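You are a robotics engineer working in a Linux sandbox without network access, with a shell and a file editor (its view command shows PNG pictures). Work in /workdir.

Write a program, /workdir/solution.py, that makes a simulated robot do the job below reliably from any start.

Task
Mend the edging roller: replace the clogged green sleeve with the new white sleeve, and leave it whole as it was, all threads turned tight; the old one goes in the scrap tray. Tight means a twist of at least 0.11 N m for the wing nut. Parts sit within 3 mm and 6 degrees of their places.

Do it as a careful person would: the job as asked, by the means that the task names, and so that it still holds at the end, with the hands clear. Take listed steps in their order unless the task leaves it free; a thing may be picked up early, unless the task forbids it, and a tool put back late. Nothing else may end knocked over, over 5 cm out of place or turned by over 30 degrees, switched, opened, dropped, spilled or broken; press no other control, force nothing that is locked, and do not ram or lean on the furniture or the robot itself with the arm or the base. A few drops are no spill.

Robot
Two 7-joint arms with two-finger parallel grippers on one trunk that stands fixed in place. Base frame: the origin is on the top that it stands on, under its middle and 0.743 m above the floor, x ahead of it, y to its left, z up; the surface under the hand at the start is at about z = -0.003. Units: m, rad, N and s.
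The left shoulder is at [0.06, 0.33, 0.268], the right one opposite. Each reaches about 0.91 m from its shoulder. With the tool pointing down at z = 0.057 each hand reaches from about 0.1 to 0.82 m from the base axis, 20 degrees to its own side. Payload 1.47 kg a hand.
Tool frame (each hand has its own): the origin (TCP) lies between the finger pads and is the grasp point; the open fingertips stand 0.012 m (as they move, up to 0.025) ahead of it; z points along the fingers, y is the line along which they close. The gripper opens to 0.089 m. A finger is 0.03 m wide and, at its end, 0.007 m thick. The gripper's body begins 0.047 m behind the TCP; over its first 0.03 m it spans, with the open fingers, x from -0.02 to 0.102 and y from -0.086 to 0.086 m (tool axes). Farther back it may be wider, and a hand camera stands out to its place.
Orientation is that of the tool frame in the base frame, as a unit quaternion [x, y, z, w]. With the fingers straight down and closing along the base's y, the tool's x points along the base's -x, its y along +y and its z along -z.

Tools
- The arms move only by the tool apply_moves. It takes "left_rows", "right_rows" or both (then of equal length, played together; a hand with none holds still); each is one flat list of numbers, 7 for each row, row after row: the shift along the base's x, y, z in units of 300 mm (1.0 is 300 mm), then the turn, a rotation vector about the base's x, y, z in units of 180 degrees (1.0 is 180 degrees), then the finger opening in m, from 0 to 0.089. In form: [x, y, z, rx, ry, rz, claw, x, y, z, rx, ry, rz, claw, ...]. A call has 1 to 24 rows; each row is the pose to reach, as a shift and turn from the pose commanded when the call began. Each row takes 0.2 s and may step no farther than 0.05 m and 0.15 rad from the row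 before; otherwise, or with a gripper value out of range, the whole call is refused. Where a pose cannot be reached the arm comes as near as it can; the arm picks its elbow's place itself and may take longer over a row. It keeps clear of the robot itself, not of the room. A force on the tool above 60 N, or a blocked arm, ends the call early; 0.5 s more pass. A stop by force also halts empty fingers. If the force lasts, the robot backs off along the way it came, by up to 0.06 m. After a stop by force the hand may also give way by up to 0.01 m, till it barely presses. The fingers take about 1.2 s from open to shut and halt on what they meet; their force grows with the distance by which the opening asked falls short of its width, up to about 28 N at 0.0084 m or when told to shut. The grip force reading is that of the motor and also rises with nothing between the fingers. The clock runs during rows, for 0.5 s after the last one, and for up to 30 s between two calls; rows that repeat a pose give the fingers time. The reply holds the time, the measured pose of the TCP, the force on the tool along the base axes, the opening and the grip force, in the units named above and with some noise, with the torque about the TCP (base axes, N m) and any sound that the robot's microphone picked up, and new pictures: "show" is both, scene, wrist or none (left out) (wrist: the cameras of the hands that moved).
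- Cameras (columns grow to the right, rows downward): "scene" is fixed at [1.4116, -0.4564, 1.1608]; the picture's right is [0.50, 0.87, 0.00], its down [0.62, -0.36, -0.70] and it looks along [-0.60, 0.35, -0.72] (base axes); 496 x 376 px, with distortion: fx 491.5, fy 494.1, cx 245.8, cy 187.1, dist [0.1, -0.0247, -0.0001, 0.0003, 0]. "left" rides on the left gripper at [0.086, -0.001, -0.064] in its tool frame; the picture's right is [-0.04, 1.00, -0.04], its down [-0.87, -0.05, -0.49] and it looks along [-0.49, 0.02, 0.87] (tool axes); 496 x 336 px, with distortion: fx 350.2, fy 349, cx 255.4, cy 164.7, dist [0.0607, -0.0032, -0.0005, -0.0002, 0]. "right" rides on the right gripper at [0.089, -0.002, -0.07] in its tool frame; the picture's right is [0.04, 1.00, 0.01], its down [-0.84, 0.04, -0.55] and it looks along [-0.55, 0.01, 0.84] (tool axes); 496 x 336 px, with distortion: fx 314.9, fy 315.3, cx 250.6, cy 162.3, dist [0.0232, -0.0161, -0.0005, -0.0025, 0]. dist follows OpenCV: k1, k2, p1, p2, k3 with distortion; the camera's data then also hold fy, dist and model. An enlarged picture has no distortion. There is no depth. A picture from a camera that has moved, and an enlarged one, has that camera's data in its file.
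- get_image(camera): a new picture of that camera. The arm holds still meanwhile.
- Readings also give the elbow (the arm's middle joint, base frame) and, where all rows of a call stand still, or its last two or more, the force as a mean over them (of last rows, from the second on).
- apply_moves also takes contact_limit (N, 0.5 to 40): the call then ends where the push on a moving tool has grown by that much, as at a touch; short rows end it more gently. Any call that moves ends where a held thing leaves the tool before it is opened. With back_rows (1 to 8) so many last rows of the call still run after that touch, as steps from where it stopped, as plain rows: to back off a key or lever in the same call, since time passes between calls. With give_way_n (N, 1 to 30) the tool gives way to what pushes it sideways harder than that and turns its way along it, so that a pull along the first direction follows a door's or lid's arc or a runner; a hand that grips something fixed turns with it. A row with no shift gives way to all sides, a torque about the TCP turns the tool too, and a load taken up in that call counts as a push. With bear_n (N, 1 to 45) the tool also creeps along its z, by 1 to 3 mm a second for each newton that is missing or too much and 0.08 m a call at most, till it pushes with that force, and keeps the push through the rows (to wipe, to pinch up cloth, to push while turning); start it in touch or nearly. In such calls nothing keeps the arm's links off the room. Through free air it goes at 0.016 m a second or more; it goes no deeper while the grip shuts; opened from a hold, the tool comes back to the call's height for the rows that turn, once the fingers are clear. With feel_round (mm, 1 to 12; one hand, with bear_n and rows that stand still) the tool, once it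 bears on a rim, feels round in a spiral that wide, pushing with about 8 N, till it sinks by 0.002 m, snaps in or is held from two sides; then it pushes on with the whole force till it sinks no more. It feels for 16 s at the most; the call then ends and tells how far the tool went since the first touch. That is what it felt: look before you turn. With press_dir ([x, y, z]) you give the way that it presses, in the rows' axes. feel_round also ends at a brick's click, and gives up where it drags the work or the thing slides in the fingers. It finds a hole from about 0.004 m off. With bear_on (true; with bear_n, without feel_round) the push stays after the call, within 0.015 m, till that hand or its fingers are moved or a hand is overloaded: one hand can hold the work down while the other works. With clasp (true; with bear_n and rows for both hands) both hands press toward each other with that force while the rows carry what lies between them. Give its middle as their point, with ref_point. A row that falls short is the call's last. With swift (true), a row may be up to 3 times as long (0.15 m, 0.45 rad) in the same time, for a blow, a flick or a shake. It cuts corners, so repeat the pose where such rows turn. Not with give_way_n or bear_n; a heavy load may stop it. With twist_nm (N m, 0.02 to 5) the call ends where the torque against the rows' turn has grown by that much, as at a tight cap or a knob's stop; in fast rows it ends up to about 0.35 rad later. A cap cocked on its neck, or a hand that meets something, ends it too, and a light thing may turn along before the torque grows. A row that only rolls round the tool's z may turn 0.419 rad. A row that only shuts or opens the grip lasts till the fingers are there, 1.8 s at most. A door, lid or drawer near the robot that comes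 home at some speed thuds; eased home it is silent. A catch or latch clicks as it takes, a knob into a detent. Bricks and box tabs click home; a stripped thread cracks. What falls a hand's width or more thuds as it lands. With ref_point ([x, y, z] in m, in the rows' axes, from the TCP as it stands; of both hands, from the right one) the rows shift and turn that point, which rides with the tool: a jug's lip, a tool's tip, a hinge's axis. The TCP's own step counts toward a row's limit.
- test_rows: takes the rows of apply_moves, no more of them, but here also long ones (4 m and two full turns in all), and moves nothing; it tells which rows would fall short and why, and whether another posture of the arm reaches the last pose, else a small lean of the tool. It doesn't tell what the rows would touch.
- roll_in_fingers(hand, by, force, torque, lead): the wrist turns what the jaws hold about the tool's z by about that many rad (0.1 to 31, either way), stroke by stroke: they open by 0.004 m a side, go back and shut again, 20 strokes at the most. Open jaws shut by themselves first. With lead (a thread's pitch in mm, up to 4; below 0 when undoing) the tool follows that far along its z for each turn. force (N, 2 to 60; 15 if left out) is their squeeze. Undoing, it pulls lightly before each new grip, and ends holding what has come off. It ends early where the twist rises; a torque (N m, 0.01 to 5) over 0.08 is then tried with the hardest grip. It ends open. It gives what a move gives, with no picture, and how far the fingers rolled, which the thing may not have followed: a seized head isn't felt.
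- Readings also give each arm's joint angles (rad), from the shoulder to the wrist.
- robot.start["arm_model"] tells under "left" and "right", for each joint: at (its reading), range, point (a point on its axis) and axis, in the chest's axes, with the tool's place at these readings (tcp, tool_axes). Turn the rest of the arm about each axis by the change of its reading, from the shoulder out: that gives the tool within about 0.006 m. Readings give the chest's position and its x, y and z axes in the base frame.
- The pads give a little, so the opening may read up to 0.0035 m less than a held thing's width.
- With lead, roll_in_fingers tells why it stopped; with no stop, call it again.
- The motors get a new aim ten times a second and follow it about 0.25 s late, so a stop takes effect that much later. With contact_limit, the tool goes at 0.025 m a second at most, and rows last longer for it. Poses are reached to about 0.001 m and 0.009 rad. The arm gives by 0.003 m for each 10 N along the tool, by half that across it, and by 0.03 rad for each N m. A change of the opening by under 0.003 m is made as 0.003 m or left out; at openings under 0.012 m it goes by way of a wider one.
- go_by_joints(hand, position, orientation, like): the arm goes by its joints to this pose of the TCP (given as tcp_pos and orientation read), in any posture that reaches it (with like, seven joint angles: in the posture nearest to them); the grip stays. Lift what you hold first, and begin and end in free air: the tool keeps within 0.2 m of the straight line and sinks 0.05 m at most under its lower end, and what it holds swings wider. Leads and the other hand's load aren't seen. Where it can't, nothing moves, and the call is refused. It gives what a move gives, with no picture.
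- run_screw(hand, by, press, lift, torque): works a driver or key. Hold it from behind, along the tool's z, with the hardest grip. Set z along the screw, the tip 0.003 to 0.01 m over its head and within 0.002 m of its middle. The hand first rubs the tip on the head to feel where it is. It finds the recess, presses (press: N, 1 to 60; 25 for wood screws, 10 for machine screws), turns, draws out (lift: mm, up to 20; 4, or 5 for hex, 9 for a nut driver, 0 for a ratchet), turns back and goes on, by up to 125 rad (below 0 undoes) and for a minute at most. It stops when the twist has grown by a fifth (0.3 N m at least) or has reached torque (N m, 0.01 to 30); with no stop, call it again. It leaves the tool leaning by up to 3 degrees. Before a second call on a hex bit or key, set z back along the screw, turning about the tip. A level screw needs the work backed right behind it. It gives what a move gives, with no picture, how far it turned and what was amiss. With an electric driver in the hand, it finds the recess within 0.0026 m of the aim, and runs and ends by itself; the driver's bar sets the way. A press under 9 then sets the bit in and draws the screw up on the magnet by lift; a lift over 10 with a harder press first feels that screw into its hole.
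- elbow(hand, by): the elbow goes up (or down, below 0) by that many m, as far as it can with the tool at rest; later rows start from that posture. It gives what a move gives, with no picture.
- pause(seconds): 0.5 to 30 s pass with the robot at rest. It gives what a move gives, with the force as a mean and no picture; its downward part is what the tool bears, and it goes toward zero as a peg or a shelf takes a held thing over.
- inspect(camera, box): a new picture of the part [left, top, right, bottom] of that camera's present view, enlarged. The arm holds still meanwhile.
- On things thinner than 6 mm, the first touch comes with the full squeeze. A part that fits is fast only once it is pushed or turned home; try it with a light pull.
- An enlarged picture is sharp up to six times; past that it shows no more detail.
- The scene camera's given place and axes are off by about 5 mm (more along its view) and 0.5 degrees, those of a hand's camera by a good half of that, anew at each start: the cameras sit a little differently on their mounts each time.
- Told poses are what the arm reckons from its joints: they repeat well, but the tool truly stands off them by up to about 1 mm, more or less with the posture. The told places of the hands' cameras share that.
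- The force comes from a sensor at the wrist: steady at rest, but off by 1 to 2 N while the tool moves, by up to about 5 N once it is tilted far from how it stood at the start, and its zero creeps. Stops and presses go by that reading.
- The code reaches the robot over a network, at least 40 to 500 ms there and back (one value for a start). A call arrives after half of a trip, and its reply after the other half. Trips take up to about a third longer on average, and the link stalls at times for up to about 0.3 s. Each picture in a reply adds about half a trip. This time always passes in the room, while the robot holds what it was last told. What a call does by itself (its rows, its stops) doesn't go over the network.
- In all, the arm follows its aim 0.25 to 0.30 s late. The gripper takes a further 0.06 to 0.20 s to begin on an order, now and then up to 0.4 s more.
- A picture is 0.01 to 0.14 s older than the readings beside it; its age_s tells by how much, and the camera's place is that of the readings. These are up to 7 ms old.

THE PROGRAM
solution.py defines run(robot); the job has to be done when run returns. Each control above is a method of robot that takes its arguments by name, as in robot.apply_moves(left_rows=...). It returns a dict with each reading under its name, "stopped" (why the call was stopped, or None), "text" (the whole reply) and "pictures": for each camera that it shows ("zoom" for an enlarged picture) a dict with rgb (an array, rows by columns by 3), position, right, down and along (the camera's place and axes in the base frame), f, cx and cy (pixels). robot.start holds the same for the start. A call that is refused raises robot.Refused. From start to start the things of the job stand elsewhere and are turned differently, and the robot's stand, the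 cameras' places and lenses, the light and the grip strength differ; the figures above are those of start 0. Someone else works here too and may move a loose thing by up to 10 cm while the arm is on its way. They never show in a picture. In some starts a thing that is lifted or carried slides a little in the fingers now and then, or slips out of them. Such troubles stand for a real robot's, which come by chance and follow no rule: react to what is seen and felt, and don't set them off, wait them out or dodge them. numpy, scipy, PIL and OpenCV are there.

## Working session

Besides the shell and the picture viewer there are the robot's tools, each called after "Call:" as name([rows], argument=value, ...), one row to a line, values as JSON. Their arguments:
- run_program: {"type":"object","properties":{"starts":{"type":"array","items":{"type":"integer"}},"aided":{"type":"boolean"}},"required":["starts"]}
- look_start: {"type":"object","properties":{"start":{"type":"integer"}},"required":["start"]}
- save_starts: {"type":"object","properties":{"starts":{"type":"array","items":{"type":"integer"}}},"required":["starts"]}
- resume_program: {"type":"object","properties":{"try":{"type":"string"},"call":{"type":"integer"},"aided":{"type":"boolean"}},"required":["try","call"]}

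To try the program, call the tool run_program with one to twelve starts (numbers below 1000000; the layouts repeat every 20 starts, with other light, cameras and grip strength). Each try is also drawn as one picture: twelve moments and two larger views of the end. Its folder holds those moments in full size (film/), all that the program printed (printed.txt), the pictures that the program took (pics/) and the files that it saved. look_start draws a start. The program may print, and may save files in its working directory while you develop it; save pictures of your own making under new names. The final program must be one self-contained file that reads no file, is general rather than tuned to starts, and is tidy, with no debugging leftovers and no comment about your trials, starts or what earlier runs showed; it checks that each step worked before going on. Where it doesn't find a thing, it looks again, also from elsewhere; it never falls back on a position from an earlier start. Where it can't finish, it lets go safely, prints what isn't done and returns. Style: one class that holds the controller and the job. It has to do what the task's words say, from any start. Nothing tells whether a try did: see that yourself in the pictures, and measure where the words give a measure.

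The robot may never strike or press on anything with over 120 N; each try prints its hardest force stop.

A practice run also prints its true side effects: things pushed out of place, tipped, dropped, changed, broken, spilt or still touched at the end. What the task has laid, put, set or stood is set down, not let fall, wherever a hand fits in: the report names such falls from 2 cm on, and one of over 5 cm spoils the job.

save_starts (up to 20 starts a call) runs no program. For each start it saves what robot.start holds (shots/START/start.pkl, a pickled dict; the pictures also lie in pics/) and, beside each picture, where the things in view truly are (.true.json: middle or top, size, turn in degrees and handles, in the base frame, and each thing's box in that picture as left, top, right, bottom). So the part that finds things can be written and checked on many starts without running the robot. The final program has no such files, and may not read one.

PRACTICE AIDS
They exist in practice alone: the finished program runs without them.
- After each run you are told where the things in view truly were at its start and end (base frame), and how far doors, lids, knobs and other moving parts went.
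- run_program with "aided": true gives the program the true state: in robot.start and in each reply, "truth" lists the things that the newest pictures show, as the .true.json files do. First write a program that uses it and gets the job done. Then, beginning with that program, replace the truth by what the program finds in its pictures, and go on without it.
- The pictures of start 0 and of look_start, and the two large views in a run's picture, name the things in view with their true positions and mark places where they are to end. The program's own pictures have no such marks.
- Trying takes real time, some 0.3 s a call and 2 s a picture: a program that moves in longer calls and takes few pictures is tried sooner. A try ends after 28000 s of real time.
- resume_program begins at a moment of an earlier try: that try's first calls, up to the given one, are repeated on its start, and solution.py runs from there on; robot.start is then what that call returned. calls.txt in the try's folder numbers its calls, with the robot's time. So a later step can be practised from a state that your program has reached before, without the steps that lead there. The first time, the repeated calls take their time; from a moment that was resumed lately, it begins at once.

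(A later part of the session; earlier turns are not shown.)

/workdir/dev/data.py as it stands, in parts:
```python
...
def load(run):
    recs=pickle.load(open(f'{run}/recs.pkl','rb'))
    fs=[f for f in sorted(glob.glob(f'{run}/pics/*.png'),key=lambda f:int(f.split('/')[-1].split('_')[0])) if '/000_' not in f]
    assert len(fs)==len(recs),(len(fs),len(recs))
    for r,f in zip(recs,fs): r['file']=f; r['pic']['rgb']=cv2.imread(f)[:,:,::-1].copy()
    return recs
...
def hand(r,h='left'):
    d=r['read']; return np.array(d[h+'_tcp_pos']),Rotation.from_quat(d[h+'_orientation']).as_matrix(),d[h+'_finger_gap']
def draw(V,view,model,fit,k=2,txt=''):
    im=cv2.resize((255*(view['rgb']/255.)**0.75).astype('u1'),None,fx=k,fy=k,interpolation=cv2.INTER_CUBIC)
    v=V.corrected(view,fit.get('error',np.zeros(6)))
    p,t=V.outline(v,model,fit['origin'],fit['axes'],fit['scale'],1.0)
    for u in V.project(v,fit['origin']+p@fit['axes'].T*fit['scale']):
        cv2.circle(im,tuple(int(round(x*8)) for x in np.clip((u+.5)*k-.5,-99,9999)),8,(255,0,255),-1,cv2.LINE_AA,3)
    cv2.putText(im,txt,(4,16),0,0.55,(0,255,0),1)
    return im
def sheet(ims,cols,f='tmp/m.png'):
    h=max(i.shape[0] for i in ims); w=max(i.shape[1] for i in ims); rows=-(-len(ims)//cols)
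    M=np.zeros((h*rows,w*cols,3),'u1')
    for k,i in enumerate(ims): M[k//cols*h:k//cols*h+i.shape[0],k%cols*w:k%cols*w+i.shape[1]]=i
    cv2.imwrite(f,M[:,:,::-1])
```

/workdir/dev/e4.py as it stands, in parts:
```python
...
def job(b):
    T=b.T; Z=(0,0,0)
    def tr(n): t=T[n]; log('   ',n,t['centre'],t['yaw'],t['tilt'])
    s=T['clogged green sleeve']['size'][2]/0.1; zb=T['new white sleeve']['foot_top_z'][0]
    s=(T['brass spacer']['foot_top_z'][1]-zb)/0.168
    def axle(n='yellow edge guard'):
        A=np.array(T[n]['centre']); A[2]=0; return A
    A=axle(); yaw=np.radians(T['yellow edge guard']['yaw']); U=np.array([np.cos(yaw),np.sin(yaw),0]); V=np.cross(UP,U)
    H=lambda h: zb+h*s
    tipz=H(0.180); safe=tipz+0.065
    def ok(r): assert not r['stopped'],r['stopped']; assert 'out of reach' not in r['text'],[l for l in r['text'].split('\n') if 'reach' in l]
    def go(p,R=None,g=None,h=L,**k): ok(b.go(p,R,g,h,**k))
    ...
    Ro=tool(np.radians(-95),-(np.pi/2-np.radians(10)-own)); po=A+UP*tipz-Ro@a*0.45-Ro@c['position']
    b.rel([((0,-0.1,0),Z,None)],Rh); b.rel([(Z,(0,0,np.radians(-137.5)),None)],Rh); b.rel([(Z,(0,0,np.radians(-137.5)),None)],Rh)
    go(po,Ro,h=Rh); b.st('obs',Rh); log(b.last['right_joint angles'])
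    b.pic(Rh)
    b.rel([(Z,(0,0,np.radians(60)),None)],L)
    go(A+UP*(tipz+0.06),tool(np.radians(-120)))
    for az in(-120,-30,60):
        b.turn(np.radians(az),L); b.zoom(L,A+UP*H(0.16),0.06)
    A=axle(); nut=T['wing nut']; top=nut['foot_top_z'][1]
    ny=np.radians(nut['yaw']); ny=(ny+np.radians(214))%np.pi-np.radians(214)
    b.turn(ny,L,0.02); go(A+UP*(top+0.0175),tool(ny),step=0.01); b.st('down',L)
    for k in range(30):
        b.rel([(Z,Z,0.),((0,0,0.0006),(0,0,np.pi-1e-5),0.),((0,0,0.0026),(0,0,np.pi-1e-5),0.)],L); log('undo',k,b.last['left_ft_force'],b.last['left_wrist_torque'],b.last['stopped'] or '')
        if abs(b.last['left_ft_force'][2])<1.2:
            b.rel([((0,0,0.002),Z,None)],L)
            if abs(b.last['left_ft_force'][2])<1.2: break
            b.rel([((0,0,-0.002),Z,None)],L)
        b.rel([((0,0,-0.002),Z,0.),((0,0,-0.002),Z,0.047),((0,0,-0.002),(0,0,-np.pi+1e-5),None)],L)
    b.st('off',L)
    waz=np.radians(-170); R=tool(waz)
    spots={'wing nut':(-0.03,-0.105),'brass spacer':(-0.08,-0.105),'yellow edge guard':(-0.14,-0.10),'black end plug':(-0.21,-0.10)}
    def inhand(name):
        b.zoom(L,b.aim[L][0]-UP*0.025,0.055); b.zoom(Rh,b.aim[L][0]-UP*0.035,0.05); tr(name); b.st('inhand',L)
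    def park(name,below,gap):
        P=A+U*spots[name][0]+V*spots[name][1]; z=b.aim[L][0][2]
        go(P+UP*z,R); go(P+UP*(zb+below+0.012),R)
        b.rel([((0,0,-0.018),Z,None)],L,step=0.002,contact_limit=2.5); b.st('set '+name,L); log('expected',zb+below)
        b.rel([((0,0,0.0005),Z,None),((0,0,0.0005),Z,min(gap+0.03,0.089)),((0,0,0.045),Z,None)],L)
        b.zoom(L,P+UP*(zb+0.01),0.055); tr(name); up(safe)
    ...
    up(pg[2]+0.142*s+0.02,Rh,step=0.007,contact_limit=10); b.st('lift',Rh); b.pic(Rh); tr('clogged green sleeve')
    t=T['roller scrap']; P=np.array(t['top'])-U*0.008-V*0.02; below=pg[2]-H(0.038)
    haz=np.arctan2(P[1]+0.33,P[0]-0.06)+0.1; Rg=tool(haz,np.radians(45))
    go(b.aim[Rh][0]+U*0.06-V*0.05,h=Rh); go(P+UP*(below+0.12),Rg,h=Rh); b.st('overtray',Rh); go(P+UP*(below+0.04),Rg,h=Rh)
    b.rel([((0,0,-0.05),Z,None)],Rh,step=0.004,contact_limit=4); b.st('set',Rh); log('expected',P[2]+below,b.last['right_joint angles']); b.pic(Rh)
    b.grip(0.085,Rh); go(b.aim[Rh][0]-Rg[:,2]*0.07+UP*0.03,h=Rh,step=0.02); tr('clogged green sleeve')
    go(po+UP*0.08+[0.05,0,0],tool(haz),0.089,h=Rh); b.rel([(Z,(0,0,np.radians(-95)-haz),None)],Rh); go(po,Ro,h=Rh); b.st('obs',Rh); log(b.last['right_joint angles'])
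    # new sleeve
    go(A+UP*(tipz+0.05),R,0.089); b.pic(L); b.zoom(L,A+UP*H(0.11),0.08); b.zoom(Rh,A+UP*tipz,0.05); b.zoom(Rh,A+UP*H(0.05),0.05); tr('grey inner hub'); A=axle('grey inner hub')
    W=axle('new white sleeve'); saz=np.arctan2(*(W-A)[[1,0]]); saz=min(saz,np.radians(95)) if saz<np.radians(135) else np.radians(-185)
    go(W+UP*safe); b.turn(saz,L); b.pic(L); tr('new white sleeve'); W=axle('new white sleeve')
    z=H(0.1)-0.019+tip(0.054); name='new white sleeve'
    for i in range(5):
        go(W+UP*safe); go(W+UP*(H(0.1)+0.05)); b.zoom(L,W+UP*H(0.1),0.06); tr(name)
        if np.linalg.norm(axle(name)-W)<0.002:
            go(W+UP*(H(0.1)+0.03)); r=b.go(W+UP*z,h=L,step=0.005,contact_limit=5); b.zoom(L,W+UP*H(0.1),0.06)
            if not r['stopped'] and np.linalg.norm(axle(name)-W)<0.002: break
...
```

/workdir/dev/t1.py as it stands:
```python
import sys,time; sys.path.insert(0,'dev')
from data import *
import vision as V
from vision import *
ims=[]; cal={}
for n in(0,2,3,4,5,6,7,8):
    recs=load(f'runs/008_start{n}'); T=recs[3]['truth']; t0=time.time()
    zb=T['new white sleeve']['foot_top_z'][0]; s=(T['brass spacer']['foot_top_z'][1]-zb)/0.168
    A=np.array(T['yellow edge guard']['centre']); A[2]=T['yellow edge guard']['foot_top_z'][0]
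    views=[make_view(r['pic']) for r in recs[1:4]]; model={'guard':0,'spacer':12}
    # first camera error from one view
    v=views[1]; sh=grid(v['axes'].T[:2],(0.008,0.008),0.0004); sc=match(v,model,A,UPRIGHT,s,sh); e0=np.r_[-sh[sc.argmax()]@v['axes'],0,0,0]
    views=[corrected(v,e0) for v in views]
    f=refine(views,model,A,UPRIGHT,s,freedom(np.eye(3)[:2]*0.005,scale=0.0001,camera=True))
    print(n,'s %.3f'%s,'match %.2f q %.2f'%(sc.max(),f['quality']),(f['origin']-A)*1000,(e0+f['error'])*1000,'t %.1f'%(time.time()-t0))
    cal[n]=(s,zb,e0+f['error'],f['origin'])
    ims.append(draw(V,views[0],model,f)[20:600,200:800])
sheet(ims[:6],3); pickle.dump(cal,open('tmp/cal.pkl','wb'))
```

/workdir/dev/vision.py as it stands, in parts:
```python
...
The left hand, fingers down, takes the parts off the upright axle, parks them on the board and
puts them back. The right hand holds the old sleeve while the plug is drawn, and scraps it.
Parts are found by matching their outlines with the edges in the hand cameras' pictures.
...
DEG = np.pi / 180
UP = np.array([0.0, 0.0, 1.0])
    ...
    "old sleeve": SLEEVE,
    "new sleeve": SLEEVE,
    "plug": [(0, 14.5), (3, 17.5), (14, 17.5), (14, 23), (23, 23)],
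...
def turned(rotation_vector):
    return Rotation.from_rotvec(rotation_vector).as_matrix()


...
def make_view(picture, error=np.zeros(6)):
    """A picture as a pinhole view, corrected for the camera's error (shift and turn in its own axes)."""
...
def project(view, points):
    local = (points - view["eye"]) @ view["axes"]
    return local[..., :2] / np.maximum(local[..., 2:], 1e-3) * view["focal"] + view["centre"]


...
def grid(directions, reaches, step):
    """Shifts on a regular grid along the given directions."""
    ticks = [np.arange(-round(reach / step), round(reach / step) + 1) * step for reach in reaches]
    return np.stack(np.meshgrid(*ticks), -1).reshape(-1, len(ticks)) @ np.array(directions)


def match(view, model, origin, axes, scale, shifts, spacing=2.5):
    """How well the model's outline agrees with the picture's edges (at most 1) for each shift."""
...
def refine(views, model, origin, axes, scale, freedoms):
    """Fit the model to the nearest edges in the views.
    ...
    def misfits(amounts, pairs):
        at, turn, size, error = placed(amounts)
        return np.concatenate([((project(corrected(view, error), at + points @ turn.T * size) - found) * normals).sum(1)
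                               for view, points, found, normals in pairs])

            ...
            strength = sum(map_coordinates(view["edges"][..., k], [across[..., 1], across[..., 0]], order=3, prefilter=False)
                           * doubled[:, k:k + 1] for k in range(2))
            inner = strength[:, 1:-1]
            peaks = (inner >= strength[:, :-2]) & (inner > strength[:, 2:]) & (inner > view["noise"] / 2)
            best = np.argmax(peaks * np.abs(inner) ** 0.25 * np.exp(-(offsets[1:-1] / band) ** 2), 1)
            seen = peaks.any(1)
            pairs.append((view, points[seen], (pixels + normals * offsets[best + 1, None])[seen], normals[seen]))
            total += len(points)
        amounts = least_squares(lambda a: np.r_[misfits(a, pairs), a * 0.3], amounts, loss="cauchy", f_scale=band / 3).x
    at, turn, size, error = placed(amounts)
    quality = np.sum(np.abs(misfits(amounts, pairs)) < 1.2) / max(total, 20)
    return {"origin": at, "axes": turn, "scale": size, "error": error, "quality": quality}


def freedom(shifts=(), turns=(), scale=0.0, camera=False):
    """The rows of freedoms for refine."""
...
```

View /workdir/tmp/m.png

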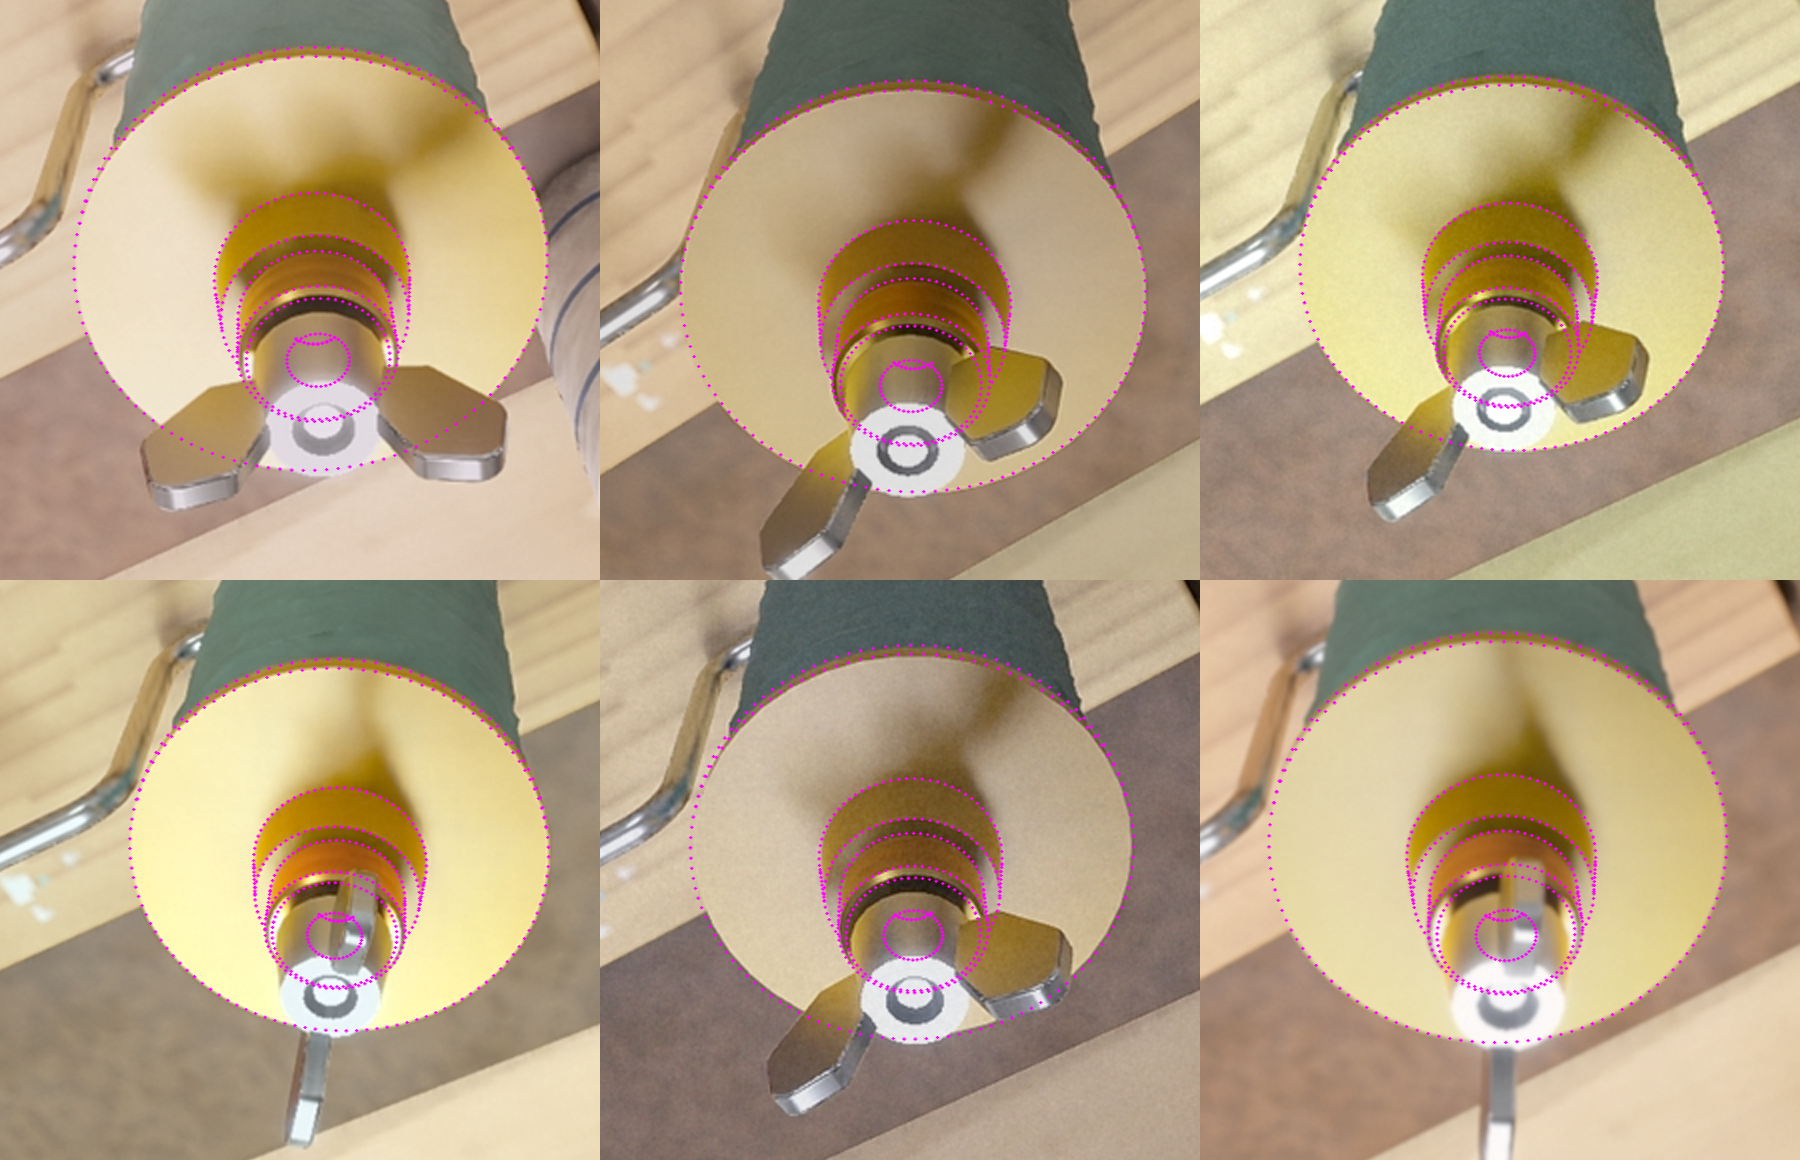

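```bash
cd /workdir; python3 - <<'EOF'
s=open('dev/vision.py').read()
s=s.replace("""        amounts = least_squares(lambda a: np.r_[misfits(a, pairs), a * 0.3], amounts, loss="cauchy", f_scale=band / 3).x
""","""        for _ in range(3):
            weights = 1 / np.hypot(1, misfits(amounts, pairs) * 3 / band)
            amounts = least_squares(lambda a: np.r_[misfits(a, pairs) * weights, a], amounts).x
""")
open('dev/vision.py','w').write(s)
EOF
python3 dev/t1.py
cat > dev/t2.py <<'EOF'
import sys,time; sys.path.insert(0,'dev')
from data import *
import vision as V
from vision import *
N={'nut':'wing nut','spacer':'brass spacer','guard':'yellow edge guard','plug':'black end plug','new sleeve':'new white sleeve','hub':'grey inner hub','old sleeve':'clogged green sleeve'}
cal=pickle.load(open('tmp/cal.pkl','rb')); XY=np.eye(3)[:2]
ims={}; out={}
def add(k,n,txt,v,model,f):
    out.setdefault(k,[]).append(txt)
    u=project(v,f['origin']+UP*0.01+UP*(0.085 if 'new sleeve' in k else 0)).astype(int)*2; im=np.pad(draw(V,v,model,f),((400,400),(400,400),(0,0))); r=160 if ('nut' in k or 'spacer' in k) else 300
    u=np.clip(u,0,[992,660])+400; im=cv2.resize(im[u[1]-r:u[1]+r,u[0]-r:u[0]+r],(320,320)); cv2.putText(im,f'{n} {k}',(4,16),0,0.5,(0,255,0),1)
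    ims.setdefault(k,[]).append(im)
for n in(0,2,3,4,5,6,7,8):
    recs=load(f'runs/008_start{n}'); s,zb,err,G=cal[n]
    views=[make_view(r['pic'],err) for r in recs[1:4]]; o=G+UP*0.023*s; model={'nut':0}
    yaws=np.arange(0,180,5)*DEG; sh=grid([UP],[0.002],0.0005)
    sc=np.array([sum(match(v,model,o,turned(UP*y),s,sh,1.5) for v in views)/3 for y in yaws]); i,j=np.unravel_index(sc.argmax(),sc.shape)
    f=refine(views,model,o+sh[j],turned(UP*yaws[i]),s,freedom(np.eye(3)*0.001,[UP*0.1])); t=recs[3]['truth']['wing nut']
    add('nut on axle',n,'%.2f/%.2f q%.2f dz%.1f y%.0f'%(sc.max(),np.median(sc[:,j]),f['quality'],1000*(f['origin'][2]-t['foot_top_z'][0]),(np.degrees(np.arctan2(f['axes'][1,0],f['axes'][0,0]))-t['yaw']+90)%180-90),views[1],model,f)
    for k,r in enumerate(recs[4:],4):
        if r['cam']!='left' or r['kind']!='inspect': continue
        tcp,R,gap=hand(r); T=r['truth']; v=make_view(r['pic'],err); v['hand']=(tcp,R,gap)
        near=[(p,T[N[p]]) for p in('nut','spacer','guard','plug','new sleeve') if N[p] in T and np.linalg.norm(np.array(T[N[p]]['centre'][:2])-tcp[:2])<0.006]
        if not near: continue
        p,t=max(near,key=lambda x:x[1]['centre'][2]); o=np.r_[t['centre'][:2],t['foot_top_z'][0]]; model={p:0}; ax=turned(UP*t['yaw']*DEG)
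        if r['read']['left_finger_force']>15:
            o=o+R[:,1]*((tcp-o)@R[:,1]); sh=grid([R[:,0],R[:,2]],(0.006,0.006),0.0004); pit=np.arange(-12,13,3)*DEG; piv=UP*(0.09 if p=='new sleeve' else 0.01)
            sc=np.array([match(v,model,o+piv-turned(R[:,1]*a)@piv,turned(R[:,1]*a)@ax,s,sh,1.5) for a in pit]); i,j=np.unravel_index(sc.argmax(),sc.shape); Q=turned(R[:,1]*pit[i])
            f=refine([v],model,o+piv-Q@piv+sh[j],Q@ax,s,freedom([R[:,0]*0.003,R[:,2]*0.003,R[:,1]*0.0005],[R[:,1]*0.1]))
            add(p+' in hand',n,'%.2f q%.2f %s %.0f'%(sc.max(),f['quality'],np.round((f['origin']-o)@R*1000,1),np.degrees(f['axes'][:,2]@R[:,0])),v,model,f)
        elif o[2]<zb+0.003 and tcp[2]-t['foot_top_z'][1]>0.04:
            sh=grid(XY,(0.03,0.03),0.0005); sc=match(v,model,o,ax,s,sh); far=np.linalg.norm(sh,axis=1)>0.008
            f=refine([v],model,o+sh[sc.argmax()],ax,s,freedom(XY*0.003,[UP*0.1] if p=='nut' else []))
            g=refine([v],model,f['origin'],f['axes'],s,freedom(XY*0.003,scale=0.03))
            add(p+' on board',n,'%.2f/%.2f q%.2f %s s%+.1f'%(sc.max(),sc[far].max(),f['quality'],np.round((f['origin']-o)[:2]*1000,1),100*(g['scale']/s-1)),v,model,f)
for k in out: print(k,' | '.join(out[k]).replace('  ',' '))
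sheet([i for k in ims for i in (ims[k][::2]+ims[k])[:6] if k not in('guard on board','plug on board','spacer on board','guard in hand','new sleeve on board')],6)
EOF
python3 dev/t2.py
```

```text
0 s 1.065 match 0.34 q 0.59 [-0.28 -0.16  0.  ] [-1.84 -1.21 -2.79 -2.14 -1.2  -1.13] t 0.3
2 s 0.988 match 0.27 q 0.61 [0.69 0.5  0.  ] [-2.29 -2.87  7.16  0.3  -0.68  0.48] t 0.3
3 s 0.940 match 0.34 q 0.60 [-0.12  0.32  0.  ] [-0.8  -0.94 -2.2  -1.32 -0.55 -0.36] t 0.3
4 s 0.929 match 0.40 q 0.65 [ 0.02 -0.26  0.  ] [-4.5   0.26 -2.1   4.51  0.85  0.67] t 0.3
5 s 0.946 match 0.28 q 0.60 [-0.57 -0.21  0.  ] [-0.67 -0.07  3.49  4.02  1.95  0.09] t 0.3
6 s 1.012 match 0.48 q 0.59 [-0.25  0.41  0.  ] [-1.7  -0.47 -0.1   0.45  4.99  3.19] t 0.3
7 s 0.952 match 0.43 q 0.64 [ 0.2  -0.02  0.  ] [ 1.94  1.21 -1.03 -1.32  0.57  0.58] t 0.3
8 s 1.054 match 0.46 q 0.60 [-0.25  0.21  0.  ] [-0.66 -1.3  -0.05  1.78  2.76  1.39] t 0.3
nut on axle 0.39/0.24 q0.66 dz-0.4 y0 | 0.41/0.20 q0.59 dz-0.5 y1 | 0.34/0.19 q0.65 dz-0.7 y-1 | 0.46/0.24 q0.65 dz0.5 y0 | 0.44/0.21 q0.69 dz0.2 y-0 | 0.42/0.23 q0.60 dz-1.0 y0 | 0.40/0.22 q0.63 dz-0.4 y-1 | 0.35/0.19 q0.64 dz-0.8 y0
nut in hand 0.51 q0.88 [-0.9 -0.  2.1] -5 | 0.46 q0.58 [ 0.6 -0.7 -0.2] -2 | 0.47 q0.79 [ 0.5 -0.3 1.4] -6 | 0.32 q0.68 [-0. -0.2 0.5] 0 | 0.47 q0.82 [ 0.3 -0.  0.4] -1 | 0.50 q0.96 [-0.9 0.2 0.8] -6 | 0.43 q0.35 [-5.8 -0. -1.6] 5 | 0.40 q0.79 [-1.9 -0.5 2.5] 1 | 0.42 q0.61 [ 0. -0.3 2.1] 12 | 0.51 q0.81 [ 1.3 -0.2 -1.3] -2 | 0.49 q0.73 [-5.1 -0.3 3. ] 3 | 0.42 q0.88 [-0. -0.3 0.6] -3 | 0.45 q0.72 [ 0.7 -0.  1. ] -6
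nut on board 0.44/0.16 q0.63 [-0.4 0.1] s+1.2 | 0.43/0.16 q0.66 [-1.2 0.4] s+0.9 | 0.46/0.15 q0.66 [-0.1 -0.5] s+3.2 | 0.48/0.14 q0.69 [-0.9 0.6] s+2.2 | 0.47/0.13 q0.69 [-0.8 0. ] s+1.6 | 0.41/0.15 q0.69 [0.8 0.3] s+2.1 | 0.43/0.18 q0.67 [0.6 0.4] s+2.4 | 0.43/0.12 q0.69 [-0.3 -0.8] s+3.1 | 0.50/0.14 q0.58 [-0.5 -0. ] s+1.2 | 0.44/0.15 q0.58 [-1.2 0. ] s+1.4 | 0.44/0.18 q0.64 [ 0.3 -0. ] s+2.6 | 0.42/0.15 q0.74 [-0.6 0.1] s+2.1 | 0.40/0.15 q0.75 [-0.6 0.2] s+2.2
spacer in hand 0.49 q0.67 [-1.7 0.  2. ] 2 | 0.48 q0.68 [-1.8 -0.1 1.2] 3 | 0.41 q0.67 [-2.6 -0.3 2.4] 3 | 0.48 q0.70 [-2.1 0.1 2.3] 4 | 0.27 q0.70 [-2.5 -0.9 1.7] 3 | 0.46 q0.72 [-2.9 -0.1 1.8] 3 | 0.49 q0.71 [-2.5 0.1 1.3] 3 | 0.37 q0.71 [-2.8 -0.3 1.5] 4 | 0.46 q0.66 [-2.1 -0.2 2. ] 2 | 0.44 q0.61 [-2.8 -0.  2.2] 4 | 0.40 q0.72 [-1.3 -0.3 0.5] 2 | 0.49 q0.70 [-2.7 -0.  2. ] 4 | 0.41 q0.70 [-2.9 -0.4 2.7] 3
spacer on board 0.51/0.22 q0.62 [ 0.2 -0.4] s-0.6 | 0.50/0.23 q0.58 [-0. -0.3] s-0.7 | 0.52/0.17 q0.66 [0.1 0.3] s-0.1 | 0.57/0.16 q0.64 [-0.4 -0.4] s-0.8 | 0.54/0.12 q0.65 [-0.1 -0. ] s-0.6 | 0.53/0.15 q0.60 [0.6 0.2] s-0.3 | 0.54/0.16 q0.59 [0.5 0.3] s-0.3 | 0.48/0.14 q0.64 [ 0.4 -0.1] s-0.5 | 0.50/0.23 q0.49 [ 0. -0.4] s-0.0 | 0.46/0.28 q0.49 [-1.1 -0.1] s-0.3 | 0.51/0.14 q0.67 [-0.1 0.6] s+0.1 | 0.56/0.15 q0.69 [1. 0.4] s+0.5 | 0.54/0.15 q0.70 [0.7 0.3] s+0.2
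guard in hand 0.66 q0.92 [ 0.1 -0.1 0.6] 0 | 0.60 q0.90 [ 0.3 -0.2 0.5] 0 | 0.54 q0.94 [-0. -0.3 0.1] 0 | 0.64 q0.90 [ 0.3 -0.  0.4] 0 | 0.42 q0.90 [ 0.3 -0.5 -0. ] 0 | 0.64 q0.95 [ 0.2 0.1 -0.1] 0 | 0.49 q0.92 [-0.9 0.4 -0.3] 0 | 0.40 q0.83 [-0.1 -0.4 -1.5] -0 | 0.64 q0.87 [-0.3 0.  0.5] 0 | 0.49 q0.84 [0.3 0.3 0.6] 0 | 0.63 q0.92 [-0.3 0.1 -0.7] 0 | 0.35 q0.89 [-0.6 -0.5 0.6] 0 | 0.43 q0.94 [-0.4 0.4 0.4] 0
guard on board 0.69/0.13 q0.85 [0.4 0.6] s-0.1 | 0.55/0.14 q0.88 [-0.7 0.7] s-0.1 | 0.63/0.12 q0.93 [ 0.2 -0.1] s-0.4 | 0.53/0.13 q0.90 [-1.2 0.2] s-0.2 | 0.65/0.14 q0.90 [-1.3 0.4] s-0.3 | 0.71/0.12 q0.95 [0.5 0.6] s+0.3 | 0.58/0.10 q0.92 [ 0.3 -0.3] s+0.4 | 0.65/0.11 q0.91 [-0. -0.1] s+0.1 | 0.70/0.14 q0.76 [-0.5 0.5] s+0.1 | 0.62/0.15 q0.76 [-0.6 0.3] s+0.1 | 0.61/0.13 q0.94 [-0.3 0.6] s+0.2 | 0.69/0.13 q0.90 [0.4 0.5] s-0.2 | 0.62/0.13 q0.89 [0.1 0.6] s-0.4
plug in hand 0.47 q0.64 [-4.2 -0.  3.9] 0 | 0.39 q0.65 [-4.9 -0.3 3.6] 0 | 0.39 q0.69 [ 0.1 -0.4 0.7] -3 | 0.34 q0.69 [0.4 0.4 0.9] -2 | 0.42 q0.67 [ 0.8 -0.1 1.2] -2 | 0.35 q0.64 [-0.7 0.4 0.5] -2 | 0.43 q0.67 [-0.8 0.3 0. ] -2 | 0.35 q0.64 [-0.2 -0.5 0.6] -2 | 0.47 q0.58 [-0.6 0.2 1.2] -2 | 0.48 q0.60 [0.3 0. 1.2] -2 | 0.49 q0.67 [ 0.  0.1 -0. ] -3 | 0.41 q0.63 [-0.4 -0.1 0.8] -2 | 0.43 q0.66 [-0.1 0.  1.3] -2
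plug on board 0.40/0.22 q0.50 [-0.6 -0.4] s-1.1 | 0.39/0.21 q0.47 [-0.6 -0.2] s-1.2 | 0.40/0.23 q0.58 [-0.4 -0.1] s-1.2 | 0.36/0.16 q0.46 [-1.1 0.5] s-1.2 | 0.38/0.16 q0.48 [-1.3 0.5] s-1.1 | 0.51/0.25 q0.67 [0.1 0.1] s-0.7 | 0.53/0.25 q0.67 [-0.2 0. ] s-0.6 | 0.33/0.14 q0.58 [-0.7 -0.7] s-0.8 | 0.47/0.21 q0.49 [-0.6 1. ] s-1.0 | 0.47/0.21 q0.50 [-0.7 0.9] s-1.0 | 0.48/0.25 q0.67 [-0.3 -0.4] s-0.7 | 0.38/0.17 q0.57 [ 0. -0.1] s-1.2 | 0.31/0.19 q0.43 [-0.8 -0.4] s-1.4
new sleeve on board 0.63/0.23 q0.92 [-0.4 0.1] s+0.4 | 0.56/0.13 q0.84 [-0.2 0.5] s+0.2 | 0.62/0.24 q0.94 [ 0.6 -0.3] s+0.6 | 0.67/0.14 q0.77 [-0.5 0.4] s+0.1 | 0.66/0.19 q0.89 [0.4 0.6] s+0.2
new sleeve in hand 0.53 q0.76 [ 0.4 -0.1 -1.3] 0 | 0.47 q0.81 [ 1.3 -0.2 -0.6] 0 | 0.48 q0.88 [ 0.8 0.4 -0.7] 0 | 0.56 q0.80 [ 1.8 0.2 -0.1] -0 | 0.42 q0.71 [ 0.3 -0.3 -0.4] 0
```

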